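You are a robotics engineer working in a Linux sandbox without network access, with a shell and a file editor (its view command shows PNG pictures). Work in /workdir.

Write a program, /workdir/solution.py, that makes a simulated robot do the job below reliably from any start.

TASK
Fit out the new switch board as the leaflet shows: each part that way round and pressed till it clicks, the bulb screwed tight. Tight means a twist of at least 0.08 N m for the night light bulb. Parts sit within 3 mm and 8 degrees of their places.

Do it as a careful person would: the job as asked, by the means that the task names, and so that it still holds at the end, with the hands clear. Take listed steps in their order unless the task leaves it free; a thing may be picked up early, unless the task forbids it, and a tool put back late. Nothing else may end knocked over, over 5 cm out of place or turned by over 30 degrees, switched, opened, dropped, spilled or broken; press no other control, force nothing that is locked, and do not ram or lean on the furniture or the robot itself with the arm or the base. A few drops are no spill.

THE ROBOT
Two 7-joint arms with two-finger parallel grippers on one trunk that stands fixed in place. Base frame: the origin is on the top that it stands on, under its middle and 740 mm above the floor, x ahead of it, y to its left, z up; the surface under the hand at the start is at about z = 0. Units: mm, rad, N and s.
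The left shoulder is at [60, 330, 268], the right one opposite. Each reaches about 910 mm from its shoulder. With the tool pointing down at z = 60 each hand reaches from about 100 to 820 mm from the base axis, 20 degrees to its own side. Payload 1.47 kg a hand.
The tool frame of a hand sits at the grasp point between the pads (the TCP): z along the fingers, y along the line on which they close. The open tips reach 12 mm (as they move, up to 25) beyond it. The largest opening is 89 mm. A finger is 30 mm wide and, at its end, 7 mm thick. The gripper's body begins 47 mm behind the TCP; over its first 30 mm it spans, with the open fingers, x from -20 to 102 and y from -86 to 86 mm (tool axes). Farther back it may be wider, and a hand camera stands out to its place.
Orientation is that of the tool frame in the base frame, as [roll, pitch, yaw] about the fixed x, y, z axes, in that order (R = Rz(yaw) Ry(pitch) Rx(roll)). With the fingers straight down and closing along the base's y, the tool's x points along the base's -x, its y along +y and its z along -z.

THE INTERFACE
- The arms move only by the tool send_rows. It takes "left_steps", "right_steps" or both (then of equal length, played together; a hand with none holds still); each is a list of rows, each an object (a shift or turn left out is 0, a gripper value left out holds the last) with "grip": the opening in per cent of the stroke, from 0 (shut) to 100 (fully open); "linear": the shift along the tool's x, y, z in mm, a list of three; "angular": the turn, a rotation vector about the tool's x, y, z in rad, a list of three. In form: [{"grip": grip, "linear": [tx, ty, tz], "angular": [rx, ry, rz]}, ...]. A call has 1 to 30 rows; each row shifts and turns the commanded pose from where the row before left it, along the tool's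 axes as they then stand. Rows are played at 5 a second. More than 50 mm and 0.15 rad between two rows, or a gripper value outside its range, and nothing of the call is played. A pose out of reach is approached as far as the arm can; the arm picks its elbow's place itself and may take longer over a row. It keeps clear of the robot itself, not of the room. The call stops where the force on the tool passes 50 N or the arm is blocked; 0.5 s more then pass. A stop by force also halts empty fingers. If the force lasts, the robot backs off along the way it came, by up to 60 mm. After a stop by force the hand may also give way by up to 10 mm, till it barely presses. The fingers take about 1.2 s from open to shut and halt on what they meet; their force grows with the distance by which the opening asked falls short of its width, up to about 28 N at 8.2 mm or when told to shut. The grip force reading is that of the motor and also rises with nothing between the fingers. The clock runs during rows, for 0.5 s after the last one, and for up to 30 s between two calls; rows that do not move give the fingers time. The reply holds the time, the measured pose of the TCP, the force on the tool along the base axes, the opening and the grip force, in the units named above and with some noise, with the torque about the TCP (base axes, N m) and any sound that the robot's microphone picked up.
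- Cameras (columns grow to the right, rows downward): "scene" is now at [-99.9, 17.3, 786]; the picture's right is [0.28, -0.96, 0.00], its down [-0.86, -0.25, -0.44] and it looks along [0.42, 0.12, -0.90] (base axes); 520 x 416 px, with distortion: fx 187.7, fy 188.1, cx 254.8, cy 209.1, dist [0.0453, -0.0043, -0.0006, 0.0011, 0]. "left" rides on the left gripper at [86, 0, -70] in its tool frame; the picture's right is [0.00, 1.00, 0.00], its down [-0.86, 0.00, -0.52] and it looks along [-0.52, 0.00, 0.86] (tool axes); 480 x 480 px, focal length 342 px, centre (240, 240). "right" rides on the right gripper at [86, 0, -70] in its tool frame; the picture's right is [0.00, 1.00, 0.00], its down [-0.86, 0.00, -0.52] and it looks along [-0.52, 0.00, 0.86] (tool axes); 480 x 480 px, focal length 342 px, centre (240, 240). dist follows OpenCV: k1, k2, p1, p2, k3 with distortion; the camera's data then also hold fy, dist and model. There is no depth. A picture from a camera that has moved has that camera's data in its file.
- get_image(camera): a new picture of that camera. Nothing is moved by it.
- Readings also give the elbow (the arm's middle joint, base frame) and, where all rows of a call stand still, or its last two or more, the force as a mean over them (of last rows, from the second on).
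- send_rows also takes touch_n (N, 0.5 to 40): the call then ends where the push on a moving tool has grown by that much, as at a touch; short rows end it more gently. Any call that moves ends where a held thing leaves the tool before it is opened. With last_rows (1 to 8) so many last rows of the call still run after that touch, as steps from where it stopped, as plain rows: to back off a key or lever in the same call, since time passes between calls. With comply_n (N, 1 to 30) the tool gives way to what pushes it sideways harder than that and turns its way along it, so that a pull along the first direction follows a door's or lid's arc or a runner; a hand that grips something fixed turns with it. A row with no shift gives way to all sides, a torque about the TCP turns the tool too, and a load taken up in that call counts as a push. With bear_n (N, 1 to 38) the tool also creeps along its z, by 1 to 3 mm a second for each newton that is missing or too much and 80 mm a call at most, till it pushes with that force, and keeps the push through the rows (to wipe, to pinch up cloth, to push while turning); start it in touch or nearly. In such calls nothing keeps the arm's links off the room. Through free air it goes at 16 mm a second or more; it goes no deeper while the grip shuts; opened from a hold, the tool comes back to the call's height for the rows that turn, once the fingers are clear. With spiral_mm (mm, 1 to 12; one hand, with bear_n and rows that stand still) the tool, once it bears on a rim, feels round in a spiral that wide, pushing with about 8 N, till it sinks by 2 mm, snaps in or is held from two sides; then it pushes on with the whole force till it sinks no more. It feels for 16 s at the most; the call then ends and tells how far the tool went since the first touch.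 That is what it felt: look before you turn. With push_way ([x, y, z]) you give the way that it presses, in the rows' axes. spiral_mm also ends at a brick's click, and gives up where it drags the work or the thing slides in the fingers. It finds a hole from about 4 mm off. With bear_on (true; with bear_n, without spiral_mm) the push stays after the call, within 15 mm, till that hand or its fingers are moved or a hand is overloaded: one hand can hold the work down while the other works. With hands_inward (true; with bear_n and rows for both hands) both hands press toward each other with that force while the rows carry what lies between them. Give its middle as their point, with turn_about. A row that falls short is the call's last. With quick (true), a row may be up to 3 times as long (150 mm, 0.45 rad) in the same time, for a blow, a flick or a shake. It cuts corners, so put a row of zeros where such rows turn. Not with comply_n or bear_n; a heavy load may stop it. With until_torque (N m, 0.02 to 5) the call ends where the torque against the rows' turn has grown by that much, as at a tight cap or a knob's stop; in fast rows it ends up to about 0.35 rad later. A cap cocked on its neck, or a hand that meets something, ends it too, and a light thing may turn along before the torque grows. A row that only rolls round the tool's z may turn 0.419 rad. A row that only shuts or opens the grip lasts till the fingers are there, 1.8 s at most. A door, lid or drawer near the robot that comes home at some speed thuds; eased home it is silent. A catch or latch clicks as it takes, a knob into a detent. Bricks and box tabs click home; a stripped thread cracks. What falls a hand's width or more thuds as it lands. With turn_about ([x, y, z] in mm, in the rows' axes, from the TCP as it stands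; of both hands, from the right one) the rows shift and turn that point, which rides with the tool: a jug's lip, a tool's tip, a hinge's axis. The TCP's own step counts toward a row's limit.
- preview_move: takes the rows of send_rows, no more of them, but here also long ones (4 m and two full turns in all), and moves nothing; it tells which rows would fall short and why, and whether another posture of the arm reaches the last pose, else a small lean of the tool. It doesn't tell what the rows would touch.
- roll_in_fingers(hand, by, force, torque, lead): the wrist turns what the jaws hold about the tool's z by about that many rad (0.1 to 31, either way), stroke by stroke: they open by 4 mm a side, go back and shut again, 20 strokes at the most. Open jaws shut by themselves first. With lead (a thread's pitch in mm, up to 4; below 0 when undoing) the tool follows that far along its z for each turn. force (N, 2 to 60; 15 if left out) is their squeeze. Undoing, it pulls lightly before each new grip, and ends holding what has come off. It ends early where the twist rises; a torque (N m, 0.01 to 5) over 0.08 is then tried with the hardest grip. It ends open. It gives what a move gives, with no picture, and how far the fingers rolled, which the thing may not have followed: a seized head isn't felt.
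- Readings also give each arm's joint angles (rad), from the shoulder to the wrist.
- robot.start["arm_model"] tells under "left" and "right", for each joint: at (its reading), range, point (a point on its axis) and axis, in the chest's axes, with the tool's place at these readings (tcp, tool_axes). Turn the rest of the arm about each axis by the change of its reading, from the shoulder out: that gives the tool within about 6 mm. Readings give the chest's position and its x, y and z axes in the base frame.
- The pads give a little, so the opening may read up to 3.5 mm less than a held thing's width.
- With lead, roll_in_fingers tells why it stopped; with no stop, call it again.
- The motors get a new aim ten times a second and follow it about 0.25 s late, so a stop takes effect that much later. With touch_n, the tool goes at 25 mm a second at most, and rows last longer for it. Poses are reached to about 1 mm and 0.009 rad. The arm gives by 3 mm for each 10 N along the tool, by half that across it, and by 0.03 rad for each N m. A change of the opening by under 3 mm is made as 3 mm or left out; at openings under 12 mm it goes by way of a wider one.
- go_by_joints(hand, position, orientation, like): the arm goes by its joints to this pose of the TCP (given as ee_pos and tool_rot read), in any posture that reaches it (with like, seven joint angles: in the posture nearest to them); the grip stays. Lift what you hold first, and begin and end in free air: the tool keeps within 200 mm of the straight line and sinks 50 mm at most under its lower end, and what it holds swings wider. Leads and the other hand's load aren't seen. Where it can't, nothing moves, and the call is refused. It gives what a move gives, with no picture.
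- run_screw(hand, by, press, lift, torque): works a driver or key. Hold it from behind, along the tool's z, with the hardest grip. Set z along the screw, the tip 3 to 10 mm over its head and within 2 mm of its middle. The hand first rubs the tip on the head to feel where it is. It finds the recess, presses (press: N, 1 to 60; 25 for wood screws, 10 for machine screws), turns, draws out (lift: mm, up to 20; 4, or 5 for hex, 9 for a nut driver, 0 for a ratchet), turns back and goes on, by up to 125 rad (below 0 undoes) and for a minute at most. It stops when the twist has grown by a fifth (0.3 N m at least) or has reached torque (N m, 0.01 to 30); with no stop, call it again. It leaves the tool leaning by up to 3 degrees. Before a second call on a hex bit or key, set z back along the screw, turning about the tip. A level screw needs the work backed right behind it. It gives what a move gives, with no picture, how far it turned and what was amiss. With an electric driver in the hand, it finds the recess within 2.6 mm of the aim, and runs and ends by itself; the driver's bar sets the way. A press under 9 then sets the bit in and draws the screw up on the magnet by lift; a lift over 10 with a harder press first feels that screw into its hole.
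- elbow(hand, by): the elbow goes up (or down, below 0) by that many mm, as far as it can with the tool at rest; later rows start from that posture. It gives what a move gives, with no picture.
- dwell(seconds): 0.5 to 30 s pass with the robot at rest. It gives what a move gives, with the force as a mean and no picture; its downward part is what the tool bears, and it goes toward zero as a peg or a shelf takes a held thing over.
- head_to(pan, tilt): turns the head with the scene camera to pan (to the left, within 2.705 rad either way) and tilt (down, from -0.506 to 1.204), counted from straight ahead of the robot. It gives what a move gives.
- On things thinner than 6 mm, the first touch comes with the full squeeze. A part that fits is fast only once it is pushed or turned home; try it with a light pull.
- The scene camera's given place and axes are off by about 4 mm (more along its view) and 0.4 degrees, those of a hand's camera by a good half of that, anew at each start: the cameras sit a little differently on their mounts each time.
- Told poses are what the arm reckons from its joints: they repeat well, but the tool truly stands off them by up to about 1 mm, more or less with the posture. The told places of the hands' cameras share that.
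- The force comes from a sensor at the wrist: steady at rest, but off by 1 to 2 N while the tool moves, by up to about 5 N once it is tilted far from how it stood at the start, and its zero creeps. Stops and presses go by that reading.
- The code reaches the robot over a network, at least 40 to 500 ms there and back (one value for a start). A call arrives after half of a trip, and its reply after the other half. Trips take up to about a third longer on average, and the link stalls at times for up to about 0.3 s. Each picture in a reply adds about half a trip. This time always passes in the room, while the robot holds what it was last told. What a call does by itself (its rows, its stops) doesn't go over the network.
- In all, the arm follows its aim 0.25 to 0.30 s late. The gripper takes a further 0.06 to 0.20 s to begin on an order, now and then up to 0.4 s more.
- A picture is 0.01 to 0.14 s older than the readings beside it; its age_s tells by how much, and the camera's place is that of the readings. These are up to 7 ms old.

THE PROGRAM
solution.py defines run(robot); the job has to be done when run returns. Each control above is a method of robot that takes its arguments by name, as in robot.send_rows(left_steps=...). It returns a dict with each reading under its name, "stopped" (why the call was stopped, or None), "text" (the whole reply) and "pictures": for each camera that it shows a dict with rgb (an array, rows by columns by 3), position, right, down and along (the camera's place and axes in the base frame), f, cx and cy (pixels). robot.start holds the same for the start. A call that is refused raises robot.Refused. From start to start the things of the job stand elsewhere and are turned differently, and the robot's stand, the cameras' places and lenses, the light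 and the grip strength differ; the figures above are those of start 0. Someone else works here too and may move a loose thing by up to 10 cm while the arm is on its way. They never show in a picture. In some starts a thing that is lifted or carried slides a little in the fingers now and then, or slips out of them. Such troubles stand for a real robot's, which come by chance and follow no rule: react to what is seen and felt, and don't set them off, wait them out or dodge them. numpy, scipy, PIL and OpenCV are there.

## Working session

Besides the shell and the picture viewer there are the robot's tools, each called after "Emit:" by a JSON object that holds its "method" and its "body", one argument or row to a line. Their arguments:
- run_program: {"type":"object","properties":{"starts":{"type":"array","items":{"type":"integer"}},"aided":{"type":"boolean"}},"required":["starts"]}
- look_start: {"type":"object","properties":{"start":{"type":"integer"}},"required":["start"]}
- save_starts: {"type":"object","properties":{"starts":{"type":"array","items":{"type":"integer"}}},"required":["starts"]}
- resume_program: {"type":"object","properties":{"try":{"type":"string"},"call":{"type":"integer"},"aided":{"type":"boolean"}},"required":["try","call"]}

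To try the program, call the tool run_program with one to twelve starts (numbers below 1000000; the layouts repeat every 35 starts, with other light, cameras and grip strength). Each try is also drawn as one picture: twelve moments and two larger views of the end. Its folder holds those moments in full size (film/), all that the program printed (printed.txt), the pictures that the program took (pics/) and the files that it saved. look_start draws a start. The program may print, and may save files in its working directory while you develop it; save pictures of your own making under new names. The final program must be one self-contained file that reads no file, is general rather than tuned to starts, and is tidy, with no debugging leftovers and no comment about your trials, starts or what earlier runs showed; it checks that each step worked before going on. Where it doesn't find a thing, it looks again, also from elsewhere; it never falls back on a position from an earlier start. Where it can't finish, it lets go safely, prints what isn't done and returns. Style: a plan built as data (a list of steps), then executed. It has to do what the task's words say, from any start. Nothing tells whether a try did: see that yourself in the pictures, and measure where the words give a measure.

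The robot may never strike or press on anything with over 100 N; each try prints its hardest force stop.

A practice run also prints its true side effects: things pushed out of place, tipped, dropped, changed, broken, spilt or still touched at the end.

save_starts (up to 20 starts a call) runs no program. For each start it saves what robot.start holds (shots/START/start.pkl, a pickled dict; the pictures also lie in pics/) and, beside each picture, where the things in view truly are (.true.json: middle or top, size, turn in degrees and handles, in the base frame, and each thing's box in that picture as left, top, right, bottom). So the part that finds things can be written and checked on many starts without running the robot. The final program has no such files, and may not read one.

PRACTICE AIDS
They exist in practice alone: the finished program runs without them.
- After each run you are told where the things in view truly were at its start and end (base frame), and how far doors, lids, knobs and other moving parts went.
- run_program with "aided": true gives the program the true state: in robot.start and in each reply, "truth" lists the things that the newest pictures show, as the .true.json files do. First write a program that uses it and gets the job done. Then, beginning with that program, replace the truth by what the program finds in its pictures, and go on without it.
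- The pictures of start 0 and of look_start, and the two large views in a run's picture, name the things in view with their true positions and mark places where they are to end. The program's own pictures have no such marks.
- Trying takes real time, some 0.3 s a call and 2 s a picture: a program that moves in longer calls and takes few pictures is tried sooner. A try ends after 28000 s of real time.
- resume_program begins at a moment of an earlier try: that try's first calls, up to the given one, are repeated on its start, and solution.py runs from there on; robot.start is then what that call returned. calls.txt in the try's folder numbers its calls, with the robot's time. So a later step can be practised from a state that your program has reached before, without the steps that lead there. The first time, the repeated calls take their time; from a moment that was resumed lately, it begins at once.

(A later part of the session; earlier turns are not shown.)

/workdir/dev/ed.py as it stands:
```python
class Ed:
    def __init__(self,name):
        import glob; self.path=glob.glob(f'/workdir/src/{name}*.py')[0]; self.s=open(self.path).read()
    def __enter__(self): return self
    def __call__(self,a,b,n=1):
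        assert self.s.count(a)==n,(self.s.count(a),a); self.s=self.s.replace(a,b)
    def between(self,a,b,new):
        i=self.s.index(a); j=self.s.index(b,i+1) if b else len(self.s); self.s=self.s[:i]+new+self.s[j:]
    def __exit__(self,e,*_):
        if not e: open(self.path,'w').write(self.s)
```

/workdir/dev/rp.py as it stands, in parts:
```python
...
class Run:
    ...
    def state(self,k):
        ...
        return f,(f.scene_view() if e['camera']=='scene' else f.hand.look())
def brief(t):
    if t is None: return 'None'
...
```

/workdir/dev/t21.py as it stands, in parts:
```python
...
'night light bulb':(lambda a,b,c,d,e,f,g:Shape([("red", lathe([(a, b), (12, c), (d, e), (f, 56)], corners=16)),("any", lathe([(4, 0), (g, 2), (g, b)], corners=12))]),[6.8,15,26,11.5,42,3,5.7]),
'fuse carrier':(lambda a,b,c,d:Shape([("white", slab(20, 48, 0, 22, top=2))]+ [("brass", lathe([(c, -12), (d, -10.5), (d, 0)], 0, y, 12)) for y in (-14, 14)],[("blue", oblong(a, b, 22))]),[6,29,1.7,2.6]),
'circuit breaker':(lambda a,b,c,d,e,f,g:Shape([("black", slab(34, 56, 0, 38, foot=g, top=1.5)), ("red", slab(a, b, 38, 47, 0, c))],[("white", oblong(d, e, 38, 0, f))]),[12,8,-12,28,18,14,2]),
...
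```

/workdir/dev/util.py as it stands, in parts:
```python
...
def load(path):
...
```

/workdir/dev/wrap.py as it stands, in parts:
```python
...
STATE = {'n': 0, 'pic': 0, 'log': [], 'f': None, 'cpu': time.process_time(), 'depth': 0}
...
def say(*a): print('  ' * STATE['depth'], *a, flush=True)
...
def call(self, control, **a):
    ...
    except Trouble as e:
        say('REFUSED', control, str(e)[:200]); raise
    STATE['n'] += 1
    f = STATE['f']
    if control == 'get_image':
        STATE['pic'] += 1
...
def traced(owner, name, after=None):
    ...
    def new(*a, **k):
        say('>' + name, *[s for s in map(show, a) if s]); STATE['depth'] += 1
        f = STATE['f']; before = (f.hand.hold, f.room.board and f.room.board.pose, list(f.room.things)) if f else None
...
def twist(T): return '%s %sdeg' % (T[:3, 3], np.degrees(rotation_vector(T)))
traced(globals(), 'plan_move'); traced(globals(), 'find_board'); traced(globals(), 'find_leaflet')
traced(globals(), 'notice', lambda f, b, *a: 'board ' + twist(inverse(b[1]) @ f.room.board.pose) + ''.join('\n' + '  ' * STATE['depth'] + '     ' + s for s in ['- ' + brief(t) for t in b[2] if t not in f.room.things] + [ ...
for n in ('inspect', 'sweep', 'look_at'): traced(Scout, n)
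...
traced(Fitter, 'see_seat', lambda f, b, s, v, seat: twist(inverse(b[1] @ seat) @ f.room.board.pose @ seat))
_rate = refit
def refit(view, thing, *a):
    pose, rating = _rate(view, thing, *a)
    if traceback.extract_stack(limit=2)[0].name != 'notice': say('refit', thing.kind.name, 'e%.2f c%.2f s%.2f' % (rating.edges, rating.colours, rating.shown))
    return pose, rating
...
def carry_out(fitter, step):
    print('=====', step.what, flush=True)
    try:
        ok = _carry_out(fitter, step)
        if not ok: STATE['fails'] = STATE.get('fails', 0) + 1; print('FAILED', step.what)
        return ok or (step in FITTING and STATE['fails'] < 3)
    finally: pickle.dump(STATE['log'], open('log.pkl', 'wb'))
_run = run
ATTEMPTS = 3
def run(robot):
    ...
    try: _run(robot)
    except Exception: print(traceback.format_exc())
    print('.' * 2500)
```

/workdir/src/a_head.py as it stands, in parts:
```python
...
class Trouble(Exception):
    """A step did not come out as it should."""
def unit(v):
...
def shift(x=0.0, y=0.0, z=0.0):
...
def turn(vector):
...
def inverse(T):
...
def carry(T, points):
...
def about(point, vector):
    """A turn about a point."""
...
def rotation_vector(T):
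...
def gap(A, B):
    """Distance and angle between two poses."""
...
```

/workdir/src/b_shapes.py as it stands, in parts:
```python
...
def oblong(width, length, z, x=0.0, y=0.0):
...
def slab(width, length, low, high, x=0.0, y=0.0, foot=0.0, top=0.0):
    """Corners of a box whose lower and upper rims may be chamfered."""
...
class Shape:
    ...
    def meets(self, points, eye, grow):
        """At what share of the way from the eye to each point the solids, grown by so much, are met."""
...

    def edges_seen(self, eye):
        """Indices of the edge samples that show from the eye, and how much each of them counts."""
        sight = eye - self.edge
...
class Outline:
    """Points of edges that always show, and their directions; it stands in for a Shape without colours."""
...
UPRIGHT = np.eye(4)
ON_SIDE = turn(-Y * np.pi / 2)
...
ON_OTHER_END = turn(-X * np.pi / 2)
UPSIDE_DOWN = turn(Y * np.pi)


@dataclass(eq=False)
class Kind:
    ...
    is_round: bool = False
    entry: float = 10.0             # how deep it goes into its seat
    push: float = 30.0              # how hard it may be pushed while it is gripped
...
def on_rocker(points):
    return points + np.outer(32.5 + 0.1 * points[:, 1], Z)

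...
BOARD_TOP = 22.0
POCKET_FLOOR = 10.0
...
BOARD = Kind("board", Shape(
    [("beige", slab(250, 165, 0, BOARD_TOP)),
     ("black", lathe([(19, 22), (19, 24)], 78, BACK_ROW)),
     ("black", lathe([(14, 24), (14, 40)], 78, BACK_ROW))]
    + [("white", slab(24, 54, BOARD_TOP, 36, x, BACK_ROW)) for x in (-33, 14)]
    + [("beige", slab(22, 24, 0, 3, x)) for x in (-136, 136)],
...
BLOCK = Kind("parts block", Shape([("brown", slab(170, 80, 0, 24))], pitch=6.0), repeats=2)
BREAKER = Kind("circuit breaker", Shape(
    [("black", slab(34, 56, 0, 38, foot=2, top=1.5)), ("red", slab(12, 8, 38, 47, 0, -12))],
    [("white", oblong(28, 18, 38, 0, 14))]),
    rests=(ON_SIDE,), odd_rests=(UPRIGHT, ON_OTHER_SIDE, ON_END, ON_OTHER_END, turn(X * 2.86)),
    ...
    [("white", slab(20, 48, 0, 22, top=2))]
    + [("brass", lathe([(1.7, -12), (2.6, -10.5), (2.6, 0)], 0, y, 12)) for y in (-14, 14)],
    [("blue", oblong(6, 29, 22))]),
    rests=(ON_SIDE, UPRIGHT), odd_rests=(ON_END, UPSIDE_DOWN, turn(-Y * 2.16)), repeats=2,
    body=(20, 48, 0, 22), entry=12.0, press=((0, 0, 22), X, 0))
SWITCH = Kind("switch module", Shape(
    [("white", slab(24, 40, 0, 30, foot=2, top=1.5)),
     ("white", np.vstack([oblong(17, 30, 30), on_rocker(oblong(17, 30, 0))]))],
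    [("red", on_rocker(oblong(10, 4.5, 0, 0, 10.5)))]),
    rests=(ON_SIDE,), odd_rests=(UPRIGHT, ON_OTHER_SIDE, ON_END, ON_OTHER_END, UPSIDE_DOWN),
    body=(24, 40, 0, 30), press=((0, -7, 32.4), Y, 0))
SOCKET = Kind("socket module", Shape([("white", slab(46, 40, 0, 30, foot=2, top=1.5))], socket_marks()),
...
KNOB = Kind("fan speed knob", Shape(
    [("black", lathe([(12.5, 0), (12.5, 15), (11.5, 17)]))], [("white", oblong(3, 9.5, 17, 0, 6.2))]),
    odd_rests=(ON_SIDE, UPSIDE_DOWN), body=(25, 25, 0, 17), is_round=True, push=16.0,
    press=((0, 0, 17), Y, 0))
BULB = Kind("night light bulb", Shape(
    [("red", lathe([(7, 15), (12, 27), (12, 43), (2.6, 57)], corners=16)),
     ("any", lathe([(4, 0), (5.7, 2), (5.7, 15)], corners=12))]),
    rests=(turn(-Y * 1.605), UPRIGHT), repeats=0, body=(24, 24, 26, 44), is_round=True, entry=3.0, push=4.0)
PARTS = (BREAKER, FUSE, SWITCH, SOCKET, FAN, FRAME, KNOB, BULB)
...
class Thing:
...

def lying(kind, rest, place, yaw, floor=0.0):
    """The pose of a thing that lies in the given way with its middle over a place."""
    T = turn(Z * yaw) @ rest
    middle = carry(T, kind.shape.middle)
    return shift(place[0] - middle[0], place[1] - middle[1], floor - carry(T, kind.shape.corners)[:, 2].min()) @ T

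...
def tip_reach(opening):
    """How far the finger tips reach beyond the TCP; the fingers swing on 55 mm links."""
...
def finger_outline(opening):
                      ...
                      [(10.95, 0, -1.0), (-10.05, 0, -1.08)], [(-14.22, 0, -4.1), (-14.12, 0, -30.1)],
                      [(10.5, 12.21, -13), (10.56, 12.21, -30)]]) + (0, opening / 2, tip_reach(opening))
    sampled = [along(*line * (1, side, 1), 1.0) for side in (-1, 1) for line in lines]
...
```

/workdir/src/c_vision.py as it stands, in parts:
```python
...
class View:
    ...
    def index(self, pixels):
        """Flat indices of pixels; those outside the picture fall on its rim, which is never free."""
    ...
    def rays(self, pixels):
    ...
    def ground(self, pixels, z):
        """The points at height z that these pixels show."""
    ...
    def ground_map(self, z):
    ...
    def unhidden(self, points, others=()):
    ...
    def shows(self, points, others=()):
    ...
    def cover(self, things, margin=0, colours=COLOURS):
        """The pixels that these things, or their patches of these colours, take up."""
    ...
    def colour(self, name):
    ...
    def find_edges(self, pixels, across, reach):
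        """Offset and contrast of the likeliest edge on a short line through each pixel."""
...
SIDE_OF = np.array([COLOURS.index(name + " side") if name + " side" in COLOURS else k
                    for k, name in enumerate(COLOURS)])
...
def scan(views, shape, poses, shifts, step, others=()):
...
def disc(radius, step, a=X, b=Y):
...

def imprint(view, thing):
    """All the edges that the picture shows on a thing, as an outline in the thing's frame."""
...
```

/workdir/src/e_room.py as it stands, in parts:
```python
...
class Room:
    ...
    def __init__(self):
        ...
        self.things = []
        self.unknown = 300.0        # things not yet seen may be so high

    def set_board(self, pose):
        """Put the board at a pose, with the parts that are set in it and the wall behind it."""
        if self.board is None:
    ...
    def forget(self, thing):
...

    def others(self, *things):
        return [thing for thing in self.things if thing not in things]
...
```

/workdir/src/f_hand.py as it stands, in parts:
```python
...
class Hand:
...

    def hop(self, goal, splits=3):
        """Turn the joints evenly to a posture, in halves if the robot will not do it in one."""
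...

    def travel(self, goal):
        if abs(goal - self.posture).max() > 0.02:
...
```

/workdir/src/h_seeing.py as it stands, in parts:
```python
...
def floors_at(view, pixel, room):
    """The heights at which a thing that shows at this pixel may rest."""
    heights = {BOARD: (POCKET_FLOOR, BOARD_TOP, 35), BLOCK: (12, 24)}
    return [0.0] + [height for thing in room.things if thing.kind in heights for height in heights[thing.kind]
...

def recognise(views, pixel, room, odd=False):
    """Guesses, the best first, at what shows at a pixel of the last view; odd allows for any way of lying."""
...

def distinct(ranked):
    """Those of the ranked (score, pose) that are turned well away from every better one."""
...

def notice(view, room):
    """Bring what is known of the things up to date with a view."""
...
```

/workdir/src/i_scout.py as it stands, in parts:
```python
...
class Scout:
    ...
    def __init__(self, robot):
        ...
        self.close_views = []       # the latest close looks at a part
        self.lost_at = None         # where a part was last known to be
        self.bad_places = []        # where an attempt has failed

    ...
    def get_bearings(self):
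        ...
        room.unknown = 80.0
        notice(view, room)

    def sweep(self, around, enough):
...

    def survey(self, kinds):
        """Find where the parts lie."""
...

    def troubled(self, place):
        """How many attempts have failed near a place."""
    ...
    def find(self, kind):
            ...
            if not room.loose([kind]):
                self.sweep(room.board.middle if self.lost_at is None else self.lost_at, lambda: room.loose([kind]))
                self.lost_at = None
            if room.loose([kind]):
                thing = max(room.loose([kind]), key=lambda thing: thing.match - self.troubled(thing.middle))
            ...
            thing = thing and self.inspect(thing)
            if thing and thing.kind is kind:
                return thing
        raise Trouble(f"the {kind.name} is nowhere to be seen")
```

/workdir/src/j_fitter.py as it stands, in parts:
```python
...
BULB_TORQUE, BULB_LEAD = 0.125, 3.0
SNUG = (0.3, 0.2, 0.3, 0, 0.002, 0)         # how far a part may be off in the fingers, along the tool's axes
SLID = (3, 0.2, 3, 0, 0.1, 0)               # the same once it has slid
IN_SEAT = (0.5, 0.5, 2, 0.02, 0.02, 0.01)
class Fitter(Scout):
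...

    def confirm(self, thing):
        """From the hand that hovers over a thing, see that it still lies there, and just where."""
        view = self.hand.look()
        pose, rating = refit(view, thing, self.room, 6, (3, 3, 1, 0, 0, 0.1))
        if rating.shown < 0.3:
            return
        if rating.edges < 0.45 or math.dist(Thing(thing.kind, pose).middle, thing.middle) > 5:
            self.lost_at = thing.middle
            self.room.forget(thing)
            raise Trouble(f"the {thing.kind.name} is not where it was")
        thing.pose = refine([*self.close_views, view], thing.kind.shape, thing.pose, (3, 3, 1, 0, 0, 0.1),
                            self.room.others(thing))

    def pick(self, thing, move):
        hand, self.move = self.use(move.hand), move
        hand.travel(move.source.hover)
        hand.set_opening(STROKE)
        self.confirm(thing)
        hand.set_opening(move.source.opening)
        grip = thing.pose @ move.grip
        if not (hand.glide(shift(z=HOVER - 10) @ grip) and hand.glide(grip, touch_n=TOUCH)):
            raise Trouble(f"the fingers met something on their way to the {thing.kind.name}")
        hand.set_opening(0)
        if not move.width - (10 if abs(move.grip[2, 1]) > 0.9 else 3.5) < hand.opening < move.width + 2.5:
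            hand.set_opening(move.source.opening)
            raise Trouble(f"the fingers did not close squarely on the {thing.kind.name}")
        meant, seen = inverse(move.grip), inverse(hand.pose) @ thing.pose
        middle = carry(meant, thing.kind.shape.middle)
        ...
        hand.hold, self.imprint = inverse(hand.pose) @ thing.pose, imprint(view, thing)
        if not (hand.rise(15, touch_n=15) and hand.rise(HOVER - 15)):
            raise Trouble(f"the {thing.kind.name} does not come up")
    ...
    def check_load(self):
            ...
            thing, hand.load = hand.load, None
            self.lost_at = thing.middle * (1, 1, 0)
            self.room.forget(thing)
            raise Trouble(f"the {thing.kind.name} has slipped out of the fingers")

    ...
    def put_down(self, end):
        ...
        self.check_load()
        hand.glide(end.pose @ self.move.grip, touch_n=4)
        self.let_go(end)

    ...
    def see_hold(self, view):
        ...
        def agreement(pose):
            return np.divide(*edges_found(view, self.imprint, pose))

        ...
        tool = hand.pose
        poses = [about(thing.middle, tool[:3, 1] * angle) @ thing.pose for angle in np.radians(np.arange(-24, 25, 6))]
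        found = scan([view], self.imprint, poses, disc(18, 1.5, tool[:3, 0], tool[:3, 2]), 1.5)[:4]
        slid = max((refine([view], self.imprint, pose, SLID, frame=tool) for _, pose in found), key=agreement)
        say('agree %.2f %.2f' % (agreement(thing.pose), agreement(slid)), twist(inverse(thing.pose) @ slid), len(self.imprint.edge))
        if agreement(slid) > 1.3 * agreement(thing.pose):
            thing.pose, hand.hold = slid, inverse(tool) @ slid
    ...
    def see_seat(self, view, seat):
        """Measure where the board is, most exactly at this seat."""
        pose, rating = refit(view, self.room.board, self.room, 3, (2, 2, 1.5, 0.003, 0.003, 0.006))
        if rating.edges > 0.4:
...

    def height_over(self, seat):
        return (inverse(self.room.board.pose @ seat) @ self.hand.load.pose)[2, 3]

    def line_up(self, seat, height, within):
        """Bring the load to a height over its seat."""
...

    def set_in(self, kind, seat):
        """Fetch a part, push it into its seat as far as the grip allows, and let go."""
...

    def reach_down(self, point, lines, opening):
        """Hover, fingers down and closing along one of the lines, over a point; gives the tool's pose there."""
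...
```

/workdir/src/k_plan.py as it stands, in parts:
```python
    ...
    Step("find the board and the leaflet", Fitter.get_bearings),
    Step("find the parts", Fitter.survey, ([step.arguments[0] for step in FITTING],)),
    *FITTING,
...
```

```bash
cd /workdir/dev; cat > e1.py <<'EOF'
from ed import Ed
with Ed('b_') as e:
    e("slab(12, 8, 38, 47, 0, -12)","slab(11, 8, 38, 47, 0, -12)"); e("oblong(28, 18, 38, 0, 14)","oblong(27, 18, 38, 0, 14)")
    e("slab(20, 48, 0, 22, top=2)","slab(20, 47.7, 0, 22, top=2)"); e("[(1.7, -12), (2.6, -10.5), (2.6, 0)]","[(1.4, -12), (2.5, -10.5), (2.5, 0)]"); e("oblong(6, 29, 22)","oblong(6, 29.3, 22)")
    e("oblong(17, 30, 30), on_rocker(oblong(17, 30, 0))","oblong(16, 29.6, 30), on_rocker(oblong(16, 29.6, 0))"); e("oblong(10, 4.5, 0, 0, 10.5)","oblong(10, 5, 0, 0, 10.5)"); e("32.5 + 0.1","32.7 + 0.1")
    e("[(12.5, 0), (12.5, 15), (11.5, 17)]","[(12.8, 0), (12.8, 14.5), (11, 17)]"); e("oblong(3, 9.5, 17, 0, 6.2)","oblong(2.6, 9, 17, 0, 6.6)")
    e("[(7, 15), (12, 27), (12, 43), (2.6, 57)]","[(7, 15.7), (12, 26), (11.5, 42), (3, 56)]"); e("[(4, 0), (5.7, 2), (5.7, 15)]","[(4, 0), (6, 2), (6, 15.7)]")
    e("body=(24, 24, 26, 44), is_round=True, entry=3.0","body=(24, 24, 25, 43), is_round=True, entry=5.0")
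    e("entry: float = 10.0             #","count: int = 1                  # how many there are\n    entry: float = 12.0             #")
    e("body=(20, 48, 0, 22), entry=12.0,","body=(20, 48, 0, 22), count=2,"); e("body=(24, 40, 0, 30),","body=(24, 40, 0, 30), count=2,")
    e("is_round=True, push=16.0,","is_round=True, entry=10.0, push=16.0,")
    e("+ (0, opening / 2, tip_reach(opening))","+ (0, opening / 2, tip_reach(opening) - 0.5)")
    e("UPSIDE_DOWN = turn(Y * np.pi)\n","""UPSIDE_DOWN = turn(Y * np.pi)
LEANING = [rest @ turn(axis * angle) for rest, axis in ((UPRIGHT, X), (UPRIGHT, Y), (ON_SIDE, Z))
           for angle in np.radians(np.arange(0, 360, 22.5))]
""")
    e('''    def edges_seen(self, eye):
        """Indices''','''    def facing(self, points, eye, grow):
        """How squarely the eye sees the faces, grown by so much, on which these points lie."""
        planes = abs(points @ self.planes[:, :3].T + self.planes[:, 3] - grow).argmin(1)
        return np.sum(unit(eye - points) * self.planes[planes, :3], 1)

    def edges_seen(self, eye):
        """Indices''')
with Ed('c_') as e:
    e.between("def imprint(",None,'''def imprint(view, thing, others):
    """An outline, in a thing's frame, of its shape and of all the edges that the picture shows on it.

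    Faces that are seen at a grazing angle mirror the room and are left out.
    """
    shape, back = thing.kind.shape, inverse(thing.pose)
    pixels = np.argwhere(view.cover([thing], 2) & view.free & (view.contrast > view.faint))[:, ::-1]
    pixels = np.vstack([pixels, view.pixels(thing.middle).round()])
    grain = view.grain(0)[view.index(pixels)]
    angle = np.arctan2(grain[:, 1], grain[:, 0]) / 2
    across = np.column_stack([np.cos(angle), np.sin(angle)])
    offset, contrast = view.find_edges(pixels, across, 1.5)
    eye, far = carry(back, view.eye), carry(back, view.eye + 500 * view.rays(pixels + across * offset[:, None]))
    share = np.minimum(shape.meets(far, eye, 0.6), 1)
    points, ways = eye + (far - eye) * share[:, None], (across[:, ::-1] * (1, -1)) @ (back @ view.pose)[:3, :2].T
    keep = (abs(offset) <= 0.5) & (contrast > 1.5 * view.faint) & (share < 1) & (shape.facing(points, eye, 0.6) > 0.35)
    keep = np.flatnonzero(keep & view.unhidden(carry(thing.pose, points), others))[::3]
    seen = shape.edges_seen(eye)[0]
    return Outline(np.vstack([points[keep], shape.edge[seen]]), np.vstack([ways[keep], shape.way[seen]]))


''')
with Ed('e_') as e:
    e('''        self.unknown = 300.0        # things not yet seen may be so high
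''','''        self.unknown = 300.0        # things not yet seen may be so high
        self.lost_at = None         # where a part that is sought was last known to be
        self.mirages = []           # where a part seemed to be, but was not
''')
    e('''    def others(self, *things):''','''    def lose(self, thing):
        self.forget(thing)
        self.lost_at = thing.middle * (1, 1, 0)

    def missing(self, but=()):
        """The kinds of which fewer are known than there are, if these things do not count."""
        known = [thing.kind for thing in self.others(*but)]
        return [kind for kind in (*PARTS, BLOCK) if known.count(kind) < kind.count]

    def credible(self, thing):
        """Whether a thing matches well enough, for the place where it was seen, to be worth a closer look."""
        expected = self.lost_at is not None and math.dist(thing.middle, self.lost_at) < 120
        mirages = sum(math.dist(thing.middle[:2], place[:2]) < 30 for place in self.mirages)
        return thing.match > 0.5 - 0.15 * expected + 0.15 * min(mirages, 2)

    def others(self, *things):''')
with Ed('f_') as e:
    e.between("    def hop(self","    def travel(",'''    def turn_joints(self, goal):
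        """Turn the joints evenly to a posture; tells whether the robot would do it."""
        pose = self.arm.tool(goal)
        try:
            reply = self.act("go_by_joints", hand=self.side, position=pose[:3, 3].tolist(), like=goal.tolist(),
                             orientation=Rotation.from_matrix(pose[:3, :3]).as_euler("xyz").tolist())
        except Trouble:
            return False
        self.aim = self.pose if reply["stopped"] else pose
        if reply["stopped"]:
            raise Trouble(f"the {self.side} arm was stopped: {reply['stopped']}")
        return True

    def hop(self, goal):
        """Go to a posture, in stages if the robot will not do it in one."""
        for _ in range(12):
            start = self.posture
            if self.turn_joints(goal) or gap(self.pose, self.arm.tool(goal)) @ np.array([1, 100]) < 4:
                return
            if not any(self.turn_joints(start + share * (goal - start)) for share in (0.5, 0.7, 0.3, 0.15)):
                share = min(1, 0.3 / abs(goal - start).max())
                self.glide(self.arm.tool(start + share * (goal - start)))
        raise Trouble(f"the {self.side} arm finds no way")

''')
with Ed('h_') as e:
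    e("{BOARD: (POCKET_FLOOR, BOARD_TOP, 35), BLOCK: (12, 24)}","{BOARD: (POCKET_FLOOR, BOARD_TOP, 36), BLOCK: (12, 24)}")
    e.between("def recognise(","def distinct(",'''def usual_rests(kind):
    return kind.rests


def all_rests(kind):
    return kind.rests + kind.odd_rests


def leaning_rests(_kind):
    return LEANING


def recognise(views, pixel, room, kinds, rests):
    """Guesses, the best first, at which of the kinds shows at a pixel of the last view, lying as rests(kind) allows."""
    view, others, rough = views[-1], room.things, []
    for kind in kinds:
        shape = kind.shape
        near = view.index(pixel + disc(max(10, shape.radius / 4), 2)[:, :2] * view.zoom(view.ground(pixel, 15)))
        if view.colours[[shape.colour[0], SIDE_OF[shape.colour[0]]]][:, near].max(0).mean() < -0.7:
            continue
        step = max(3.0, shape.radius / 13)
        shifts = np.vstack([disc(0.75 * shape.radius, step) + view.ground(pixel, floor) - view.ground(pixel, 0)
                            for floor in floors_at(view, pixel, room)])
        for rest in rests(kind):
            place = view.ground(pixel, carry(lying(kind, rest, (0, 0), 0), shape.middle)[2])
            repeats = 1 if abs(rest[2, 2]) < 0.99 else kind.repeats or 100
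            poses = [lying(kind, rest, place, yaw)
                     for yaw in np.arange(0, 2 * np.pi / repeats, min(0.21, 2 * step / shape.radius))]
            rough += [(score, kind, pose) for score, pose in distinct(scan(views, shape, poses, shifts, step, others))[:4]]
    guesses = []
    for _, kind, pose in sorted(rough, key=lambda entry: -entry[0])[:12]:
        pose = refine(views, kind.shape, pose, FLAT, others)
        guesses.append(weigh(views, kind, pose, others))
        if len(views) > 1:
            guesses.append(weigh(views, kind, refine(views, kind.shape, pose, TUMBLED, others), others))
            guesses[-1].score -= 0.12 * abs(guesses[-1].score)
    return best_first(guess for guess in guesses if room.space(guess.thing.middle[None])[0] > 3)


''')
    e.between("def notice(",None,'''def review(view, room, but=()):
    """Check the known things against a view: place them better, or forget those that are gone or were a guess."""
    pose, rating = refit(view, room.board, room, 2, (2, 2, 0, 0, 0, 0.005))
    if rating.shown > 0.3 and rating.edges > 0.6:
        room.set_board(pose)
    for thing in room.loose((*PARTS, BLOCK)):
        if thing not in but and view.shows(carry(thing.pose, thing.kind.shape.corners)).any():
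            pose, rating = refit(view, thing, room, 4)
            zoom = view.zoom(thing.middle) * rating.shown
            if rating.shown > 0.4 and zoom > 0.5 and rating.match < 0.25 or thing.zoom < min(zoom, 0.5):
                room.forget(thing)
            elif zoom > thing.zoom:
                thing.pose, thing.zoom, thing.match = pose, zoom, rating.match
                if not room.credible(thing):
                    room.forget(thing)


def notice(view, room):
    """Seek the missing things among what the view shows and is not yet known."""
    first_survey = room.unknown > 0
    zoom = view.focal[0] / np.linalg.norm(view.ground_map(15) - view.eye, axis=-1)
    untried = zoom > 0.5
    for _ in range(20):
        if not room.missing():
            break
        depth = cv2.distanceTransform(strange_pixels(view, room).astype(np.uint8), cv2.DIST_L2, 3) * untried / zoom
        row, column = np.unravel_index(depth.argmax(), depth.shape)
        if depth[row, column] < 7:
            break
        untried &= np.hypot(*(np.indices(depth.shape).T - (row, column)).T) > 18 * zoom[row, column]
        kinds, rests = ((*PARTS, BLOCK), usual_rests) if first_survey else (room.missing(), all_rests)
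        for guess in recognise([view], np.array([column, row]), room, kinds, rests)[:1]:
            if room.credible(guess.thing) and guess.thing.zoom > 0.25 * view.zoom(guess.thing.middle):
                room.things.append(guess.thing)


def identify(views, thing, room):
    """Guesses, the best first, at what the close views show where a thing seemed to be."""
    pixel, shape = views[-1].pixels(thing.middle), thing.kind.shape
    guesses = [weigh(views, thing.kind, refine(views, shape, thing.pose, FLAT, room.things), room.things)]
    searches = [([thing.kind], all_rests), ([thing.kind] * (len(views) > 1), leaning_rests),
                ([kind for kind in room.missing(room.loose()) if kind not in (thing.kind, BLOCK)], all_rests)]
    for kinds, rests in searches:
        guesses = best_first(guesses + recognise(views, pixel, room, kinds, rests))
        if guesses[0].thing.match > 0.6:
            break
    return guesses


''')
with Ed('i_') as e:
    e("        self.lost_at = None         # where a part was last known to be\n","")
    e('''            notice(view, room)
            eyes.append''','''            review(view, room)
            notice(view, room)
            eyes.append''')
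    e.between("    def survey(","    def troubled(",'''    def survey(self):
        """Find where the parts lie."""
        room = self.room
        self.sweep(room.board.middle, lambda: not room.missing([thing for thing in room.loose() if thing.zoom < 0.4]))
        room.unknown = 0.0

    def inspect(self, thing):
        """Look closely at what seems to be this thing, from more sides while it is in doubt; gives what it is."""
        room, hands = self.room, self.hands
        views = self.close_views = []
        from_behind = [thing.middle + 100 * Z - 30 * thing.pose[:3, 2]] * int(thing.pose[2, 2] < 0.7)
        try:
            while len(views) < 4:
                distance = max(CLOSE_LOOK, 2.3 * thing.kind.shape.radius)
                views.append(self.look_at(thing.middle, distance, [view.eye for view in views] or from_behind, hands))
                hands = [self.hand]
                review(views[-1], room, [thing])
                room.forget(thing)
                if strange_pixels(views[-1], room)[views[-1].cover([thing])].mean() < 0.1 and thing.zoom > 0.5 \\
                        and refit(views[-1], thing, room, 6)[1].match < 0.3:
                    room.lose(thing)
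                    notice(views[-1], room)
                    return None
                best, *others = identify(views, thing, room)
                thing = best.thing
                room.things.append(thing)
                rival = next((guess.score for guess in others if not alike(guess.thing, thing)), 0)
                plain = lies_flat(thing) and not self.troubled(thing.middle)
                sure = thing.match > 0.7 - 0.05 * len(views) and best.score > 1.08 * rival
                if sure and (plain or len(views) > 1) or thing.match < 0.2 + 0.07 * len(views):
                    break
        except Trouble:
            if not views:
                thing.match = 0.0
        if thing.match < 0.45:
            room.forget(thing)
            room.mirages.append(thing.middle)
            return None
        notice(views[-1], room)
        return thing

''')
    e('''                self.sweep(room.board.middle if self.lost_at is None else self.lost_at, lambda: room.loose([kind]))
                self.lost_at = None
''','''                self.sweep(room.board.middle if room.lost_at is None else room.lost_at, lambda: room.loose([kind]))
''')
    e('''            if thing and thing.kind is kind:
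''','''            if thing and thing.kind is kind:
                room.lost_at = None
''')
with Ed('b_') as e:
    e('''def lying(kind, rest, place, yaw, floor=0.0):
    """The pose of a thing that lies in the given way with its middle over a place."""''','''def lies_flat(thing):
    """Whether a thing lies on the bench in one of the ways in which it can lie by itself."""
    return (carry(thing.pose, thing.kind.shape.corners)[:, 2].min() < 3
            and any(thing.pose[2, :3] @ rest[2, :3] > 0.999 for rest in thing.kind.rests + thing.kind.odd_rests))


def lying(kind, rest, place, yaw):
    """The pose of a thing that lies on the bench in the given way, with its middle over a place."""''')
    e("floor - carry(T, kind.shape.corners)","-carry(T, kind.shape.corners)")
with Ed('j_') as e:
    e.between("    def confirm(","    def pick(",'''    def confirm(self, thing):
        """From the hand that hovers over a thing, see that it still lies there, and just where."""
        view = self.hand.look()
        spread = (3, 3, 0.3, 0, 0, 0.1) if lies_flat(thing) else TUMBLED
        pose, rating = refit(view, thing, self.room, 6)
        if rating.shown < 0.3:
            return
        if rating.edges < 0.45 or math.dist(Thing(thing.kind, pose).middle, thing.middle) > 5:
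            self.room.lose(thing)
            raise Trouble(f"the {thing.kind.name} is not where it was")
        thing.pose = refine([*self.close_views, view], thing.kind.shape, thing.pose, spread, self.room.others(thing))

    def take_hold(self, thing):
        """See how a thing sits in the fingers that have just closed on it."""
        hand, shape, others, tool = self.hand, thing.kind.shape, self.room.others(thing), self.hand.pose
        meant, seen = inverse(self.move.grip), inverse(tool) @ thing.pose
        middle = carry(meant, shape.middle)
        offset = (carry(seen, shape.middle) - middle) * (1, 0, 1)
        pose = tool @ shift(*offset) @ about(middle, rotation_vector(seen @ self.move.grip) * Y) @ meant
        view = hand.look()
        across = np.outer(np.arange(-2.5, 3, 0.5), unit(np.cross(tool[:3, 1], thing.middle - view.eye)))
        pose = scan([view], shape, [pose], across, 0.5, others)[0][1]
        thing.pose = refine([view], shape, pose, SNUG, others, frame=tool)
        say('took', twist(inverse(tool @ seen) @ thing.pose), rate(view, shape, thing.pose, others))
        hand.load, hand.hold, self.imprint = thing, inverse(tool) @ thing.pose, imprint(view, thing, others)

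''')
    e.between("        meant, seen = inverse(move.grip), inverse(hand.pose)","        if not (hand.rise(15","        self.take_hold(thing)\n")
    e('''            self.lost_at = thing.middle * (1, 1, 0)
            self.room.forget(thing)
''','''            self.room.lose(thing)
''')
    e('''            self.lost_at = thing.middle
            self.room.forget(thing)
''','''            self.room.lose(thing)
''')
    e("        hand.glide(end.pose @ self.move.grip, touch_n=4)\n","        hand.glide(shift(z=-1) @ end.pose @ inverse(hand.hold), touch_n=4)\n")
    e("SNUG = (0.3, 0.2, 0.3, 0, 0.002, 0) ","SNUG = (0.5, 0.2, 0.5, 0, 0.003, 0) ")
    e('''            return np.divide(*edges_found(view, self.imprint, pose))''','''            distance, angle = gap(pose @ shift(*self.imprint.middle), thing.pose @ shift(*self.imprint.middle))
            return np.divide(*edges_found(view, self.imprint, pose)) - 0.003 * distance - 0.3 * angle''')
    e("np.arange(-24, 25, 6)","np.arange(-24, 25, 4)"); e("tool[:3, 2]), 1.5)[:4]","tool[:3, 2]), 1.5)")
    e("SLID = (3, 0.2, 3, 0, 0.1, 0) ","SLID = (3, 0.2, 3, 0, 0.03, 0)")
    e("if agreement(slid) > 1.3 * agreement(thing.pose):","if agreement(slid) > agreement(thing.pose) + 0.08:")
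    e("refit(view, self.room.board, self.room, 3,","refit(view, self.room.board, self.room, 5,")
    e.between("    def height_over(","    def line_up(",'''    def has_entered(self, seat):
        """Whether the load, as it was last seen to sit in the fingers, stands straight and well down in its seat."""
        thing = self.hand.load
        off = inverse(self.room.board.pose @ seat) @ thing.pose
        say('entered', twist(off))
        return off[2, 3] < thing.kind.entry - 2.5 and off[2, 2] > 0.98

''')
    e.between("    def set_in(","    def reach_down(",'''    def push_in(self, seat):
        """From over its seat, push the load in as far as the grip allows; tells whether it has gone in."""
        hand, kind, clicks = self.hand, self.hand.load.kind, self.link.clicks
        for height in (kind.entry + 8, kind.entry + 2.5):
            self.check_load()
            view = hand.look()
            self.see_hold(view)
            self.see_seat(view, seat)
            self.line_up(seat, height, 0.25 * (height - kind.entry))
        for _ in range(2):
            hand.bear(min(8, kind.push), comply_n=3)
        if not self.has_entered(seat):
            hand.bear(min(12, 2 * kind.push), spiral_mm=3)
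        for force in (16, 24, 30):
            if force <= kind.push and self.link.clicks == clicks and self.has_entered(seat):
                hand.bear(force, comply_n=3)
        if self.link.clicks == clicks:
            self.check_load()
            self.see_hold(hand.look())
        return self.link.clicks > clicks or self.has_entered(seat)

    def set_in(self, kind, seat):
        """Fetch a part, push it into its seat, and let go."""
        thing = self.fetch(kind, seat)
        hand, room, move = self.hand, self.room, self.move
        seat = min(twins(kind, seat), key=lambda twin: gap(room.board.pose @ twin, move.target.pose)[1])
        hand.travel(move.target.hover)
        for _ in range(2):
            if self.push_in(seat):
                self.let_go(move.target)
                thing.seat, thing.pose = seat, room.board.pose @ seat
                return thing
            hand.rise(30)
        raise Trouble(f"the {kind.name} does not go into its seat")

''')
with Ed('k_') as e:
    e("Fitter.survey, ([step.arguments[0] for step in FITTING],))","Fitter.survey)")
EOF
python3 e1.py
python3 - <<'EOF'
s=open('/workdir/dev/wrap.py').read()
s=s.replace("def brief(t):","LOGFILE = open('log.txt', 'w')\n_print = print\ndef print(*a, **k):\n    _print(*a, file=LOGFILE, flush=True)\n    if not k and len(str(a)) < 400: _print(*a)\ndef brief(t):",1)
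s=s.replace("    print('.' * 2500)","")
s=s.replace("say('REFUSED', control, str(e)[:200]); raise","say('REFUSED', str(e)[26:50], *([np.round(self.reading[a['hand'] + '_joint angles'], 2).tolist(), np.round(a['like'], 2).tolist()] if 'like' in a else [])); raise")
s=s.replace("    STATE['n'] += 1\n","    STATE['n'] += 1\n    if r.get('time_s', 0) > STATE.get('t0', 0) + 420: raise TimeoutError\n")
s=s.replace("    print('=====', step.what, flush=True)\n","    print('=====', step.what, flush=True); STATE['t0'] = fitter.link.reading['time_s']\n")
s=s.replace("traced(globals(), 'notice', lambda f, b, *a: 'board ' + twist(inverse(b[1]) @ f.room.board.pose) + ","for n in ('notice', 'review'): traced(globals(), n, lambda f, b, *a: ")
s=s.replace("        say('>' + name, *[s for s in map(show, a) if s]); STATE['depth'] += 1","        if not after and name not in ('plan_move', 'line_up'): say('>' + name, *[s for s in map(show, a) if s][:1])\n        STATE['depth'] += 1")
s=s.replace("!= 'notice'","!= 'review'")
s=s.replace("_rate = refit","_identify = identify\ndef identify(*a):\n    g = _identify(*a); say('identify', *['%.0f %s' % (x.score, brief(x.thing)) for x in [g[0]] + [y for y in g if not alike(y.thing, g[0].thing)][:1]]); return g\n_rate = refit")
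s=s.replace("    except Exception: print(traceback.format_exc())","    except Exception as e: print(traceback.format_exc() + ' ' * 400); print(repr(e))")
s=s.replace("ATTEMPTS = 3","ATTEMPTS = 4").replace("STATE['fails'] < 3","STATE['fails'] < 2")
open('/workdir/dev/wrap.py','w').write(s)
EOF
cat > t22.py <<'EOF'
from rp import *
for n in sys.argv[1:]:
    r=Run(n); prev=None
    for k,e in enumerate(r.log):
        h=e['hands'].get(e['camera']); 
        if not h or h['load'] is None: prev=None; continue
        prev=0 if prev is None else prev+1
        if prev>1: continue
        f,v=r.state(k+1); th=f.hand.load; say=lambda *a:out.extend(a)
        t=min([t for t in e['truth'] if th.kind.name in t['name']],key=lambda t:math.dist(t['centre'],th.middle))
        if prev==0:
            out=[]; f.move=Move(0,f.hand,inverse(f.hand.hold),0,0,0); f.take_hold(th); I,H=f.imprint,f.hand.hold; e0=(th.middle-t['centre']).round(1); out=['%.2f'%out[2].edges]
        else:
            f.imprint=I; f.hand.hold=H; th.pose=f.hand.pose@H; f.see_hold(v); print(n,k+1,th.kind.name[:4],e0,*out,(th.middle-t['centre']).round(1),t['tilt'])
EOF
python3 t22.py 13.0 13.3 | sed 's/  */ /g'
```

```text
took [ 0.1 0.1 -0.1] [-0.1 0.1 0.2]deg Rating(score=np.float64(288.5198498087129), edges=np.float64(0.6442982789339027), colours=np.float64(0.8703476927333784), shown=np.float64(0.8666666666666667))Traceback (most recent call last):
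  File "/workdir/dev/t22.py", line 12, in <module>
    out=[]; f.move=Move(0,f.hand,inverse(f.hand.hold),0,0,0); f.take_hold(th); I,H=f.imprint,f.hand.hold; e0=(th.middle-t['centre']).round(1); out=['%.2f'%out[2].edges]
                                                                                                                                                           ~~~^^^
IndexError: list index out of range
```

```bash
cd /workdir && ls && ls dev src runs && wc -l src/* && cat dev/build.sh && cat dev/wrap.py
```

```text
dev
pics
runs
shots
solution.py
src
start0
truth.txt
v
dev:
ba.py
base0.py
bl.pkl
boards.pkl
build.sh
e1.py
ed.py
exp1.py
exp2.py
exp3.py
exp4.py
exp5.py
expbase.py
kin0.py
lib.py
mont.py
o1.txt
o2.txt
rp.py
short.sh
t1.py
t10.py
t11.py
t12.py
t13.py
t14.py
t15.py
t16.py
t17.py
t18.py
t19.py
t2.py
t20.py
t21.py
t22.py
t3.py
t4.py
t5.py
t6.py
t7.py
t8.py
t9.py
util.py
wrap.py

runs:
002_start1
004_start0
005_start0
006_start24
007_start0
008_start0
009_start0
010_start0
011_start0
012_start0
013_start0
013_start1
013_start3
013_start5

src:
a_head.py
b_shapes.py
c_vision.py
d_arm.py
e_room.py
f_hand.py
g_grips.py
h_seeing.py
i_scout.py
j_fitter.py
k_plan.py
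   100 src/a_head.py
   332 src/b_shapes.py
   329 src/c_vision.py
   112 src/d_arm.py
   118 src/e_room.py
   288 src/f_hand.py
   112 src/g_grips.py
   194 src/h_seeing.py
   205 src/i_scout.py
   305 src/j_fitter.py
    55 src/k_plan.py
  2150 total
#!/bin/bash
# build.sh [extra files]: concatenates src and the extras into solution.py
cd /workdir; cat src/*.py "$@" > solution.py


# ======================================================================== development logging
import pickle, time, traceback
np.set_printoptions(precision=1, suppress=True, linewidth=200)
STATE = {'n': 0, 'pic': 0, 'log': [], 'f': None, 'cpu': time.process_time(), 'depth': 0}
LOGFILE = open('log.txt', 'w')
_print = print
def print(*a, **k):
    _print(*a, file=LOGFILE, flush=True)
    if not k and len(str(a)) < 400: _print(*a)
def brief(t):
    if t is None: return 'None'
    R = t.pose
    return '%s@%s up%s yaw%.0f m%.2f z%.1f' % (t.kind.name.replace(' ', '_'), t.middle, R[2, :3].round(2).tolist(), math.degrees(math.atan2(R[1, 1], R[0, 1])), t.match, t.zoom)
def say(*a): print('  ' * STATE['depth'], *a, flush=True)
def dump(t): return None if t is None else (t.kind.name, t.pose.copy(), t.zoom, t.match, t.seat)
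_call = Link.call
def call(self, control, **a):
    cpu = time.process_time() - STATE['cpu']
    try: r = _call(self, control, **a)
    except Trouble as e:
        say('REFUSED', str(e)[26:50], *([np.round(self.reading[a['hand'] + '_joint angles'], 2).tolist(), np.round(a['like'], 2).tolist()] if 'like' in a else [])); raise
    STATE['n'] += 1
    if r.get('time_s', 0) > STATE.get('t0', 0) + 420: raise TimeoutError
    f = STATE['f']
    if control == 'get_image':
        STATE['pic'] += 1
        say('#%d pic%d %s cpu%.0f' % (STATE['n'], STATE['pic'], a['camera'], cpu))
        if f: STATE['log'].append(dict(n=STATE['n'], pic=STATE['pic'], camera=a['camera'], truth=r.get('truth'),
            picture={k: v for k, v in r['pictures'][a['camera']].items() if k != 'rgb'},
            reading={k: v for k, v in self.reading.items() if k not in ('pictures', 'truth', 'text')}, things=[dump(t) for t in f.room.things], unknown=f.room.unknown,
            hands={h.side: dict(mounts=list(h.mounts), bench=h.bench_colour, hold=h.hold, parking=h.parking, load=f.room.things.index(h.load) if h.load in f.room.things else None) for h in f.hands}))
    else:
        side = a.get('hand') or ('left' if 'left_steps' in a else 'right')
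        rows = a.get(side + '_steps', [])
        o = {k: v for k, v in a.items() if not k.endswith('_steps') and k not in ('hand', 'like', 'orientation', 'position', 'push_way')}
        if rows and 'grip' in rows[0]: o['grip'] = round(rows[0]['grip'])
        say('#%d t%.0f' % (STATE['n'], r.get('time_s', -1)), side[0], control[:4], len(rows) or '', o or '', np.array(r[side + '_ee_pos']), 'F', np.array(r[side + '_force']), 'w', r[side + '_width'],
            ('HEARD ' + str(r['heard'])) if r.get('heard') else '', ('STOP ' + str(r['stopped'])[:70]) if r['stopped'] else '', 'cpu%.0f' % cpu if cpu > 1.5 else '')
        if control == 'roll_in_fingers' or 'spiral_mm' in a: say({k: v for k, v in r.items() if not k.startswith(('left', 'right', 'chest', 'head', 'time')) and k not in ('text', 'pictures', 'truth')})
    STATE['cpu'] = time.process_time()
    return r
Link.call = call
def show(v):
    if isinstance(v, Thing): return brief(v)
    if isinstance(v, Kind): return v.name
    if isinstance(v, Move): return 'Move %s cost%.1f w%.0f open%.0f/%.0f lean%.0f/%.0f' % (v.hand.side, v.cost, v.width, v.source.opening, v.target.opening, *[math.degrees(math.acos(min(1, -(e.pose @ v.grip)[2, 2]))) for e in (v.source, v.target)])
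    if isinstance(v, (float, np.floating)): return '%.2f' % v
    if isinstance(v, (int, bool, np.bool_, str)): return str(v)
    if isinstance(v, np.ndarray) and v.shape == (3,): return str(v)
    return ''
def traced(owner, name, after=None):
    old = owner[name] if isinstance(owner, dict) else getattr(owner, name)
    def new(*a, **k):
        if not after and name not in ('plan_move', 'line_up'): say('>' + name, *[s for s in map(show, a) if s][:1])
        STATE['depth'] += 1
        f = STATE['f']; before = (f.hand.hold, f.room.board and f.room.board.pose, list(f.room.things)) if f else None
        try: r = old(*a, **k)
        finally: STATE['depth'] -= 1
        extra = after(f, before, *a) if after else ''
        if show(r) or extra: say('<' + name, show(r), extra)
        return r
    if isinstance(owner, dict): owner[name] = new
    else: setattr(owner, name, new)
def twist(T): return '%s %sdeg' % (T[:3, 3], np.degrees(rotation_vector(T)))
traced(globals(), 'plan_move'); traced(globals(), 'find_board'); traced(globals(), 'find_leaflet')
for n in ('notice', 'review'): traced(globals(), n, lambda f, b, *a: ''.join('\n' + '  ' * STATE['depth'] + '     ' + s for s in ['- ' + brief(t) for t in b[2] if t not in f.room.things] + ['+ ' + brief(t) for t in f.room.things if t not in b[2]]))
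for n in ('inspect', 'sweep', 'look_at'): traced(Scout, n)
for n in ('pick', 'put_down', 'set_aside', 'press', 'back_off', 'line_up', 'height_over', 'shove'):
    if hasattr(Fitter, n): traced(Fitter, n)
traced(Fitter, 'confirm', lambda f, b, s, t: brief(t))
traced(Fitter, 'see_hold', lambda f, b, *a: twist(inverse(b[0]) @ f.hand.hold))
traced(Fitter, 'see_seat', lambda f, b, s, v, seat: twist(inverse(b[1] @ seat) @ f.room.board.pose @ seat))
_identify = identify
def identify(*a):
    g = _identify(*a); say('identify', *['%.0f %s' % (x.score, brief(x.thing)) for x in [g[0]] + [y for y in g if not alike(y.thing, g[0].thing)][:1]]); return g
_rate = refit
def refit(view, thing, *a):
    pose, rating = _rate(view, thing, *a)
    if traceback.extract_stack(limit=2)[0].name != 'review': say('refit', thing.kind.name, 'e%.2f c%.2f s%.2f' % (rating.edges, rating.colours, rating.shown))
    return pose, rating
_init = Fitter.__init__
def init(self, robot): _init(self, robot); STATE['f'] = self
Fitter.__init__ = init
_carry_out = carry_out
def carry_out(fitter, step):
    print('=====', step.what, flush=True); STATE['t0'] = fitter.link.reading['time_s']
    try:
        ok = _carry_out(fitter, step)
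        if not ok: STATE['fails'] = STATE.get('fails', 0) + 1; print('FAILED', step.what)
        return ok or (step in FITTING and STATE['fails'] < 2)
    finally: pickle.dump(STATE['log'], open('log.pkl', 'wb'))
_run = run
ATTEMPTS = 4
def run(robot):
    pickle.dump({k: v for k, v in robot.start.items() if k != 'pictures'}, open('start.pkl', 'wb'))
    try: _run(robot)
    except Exception as e: print(traceback.format_exc() + ' ' * 400); print(repr(e))
```

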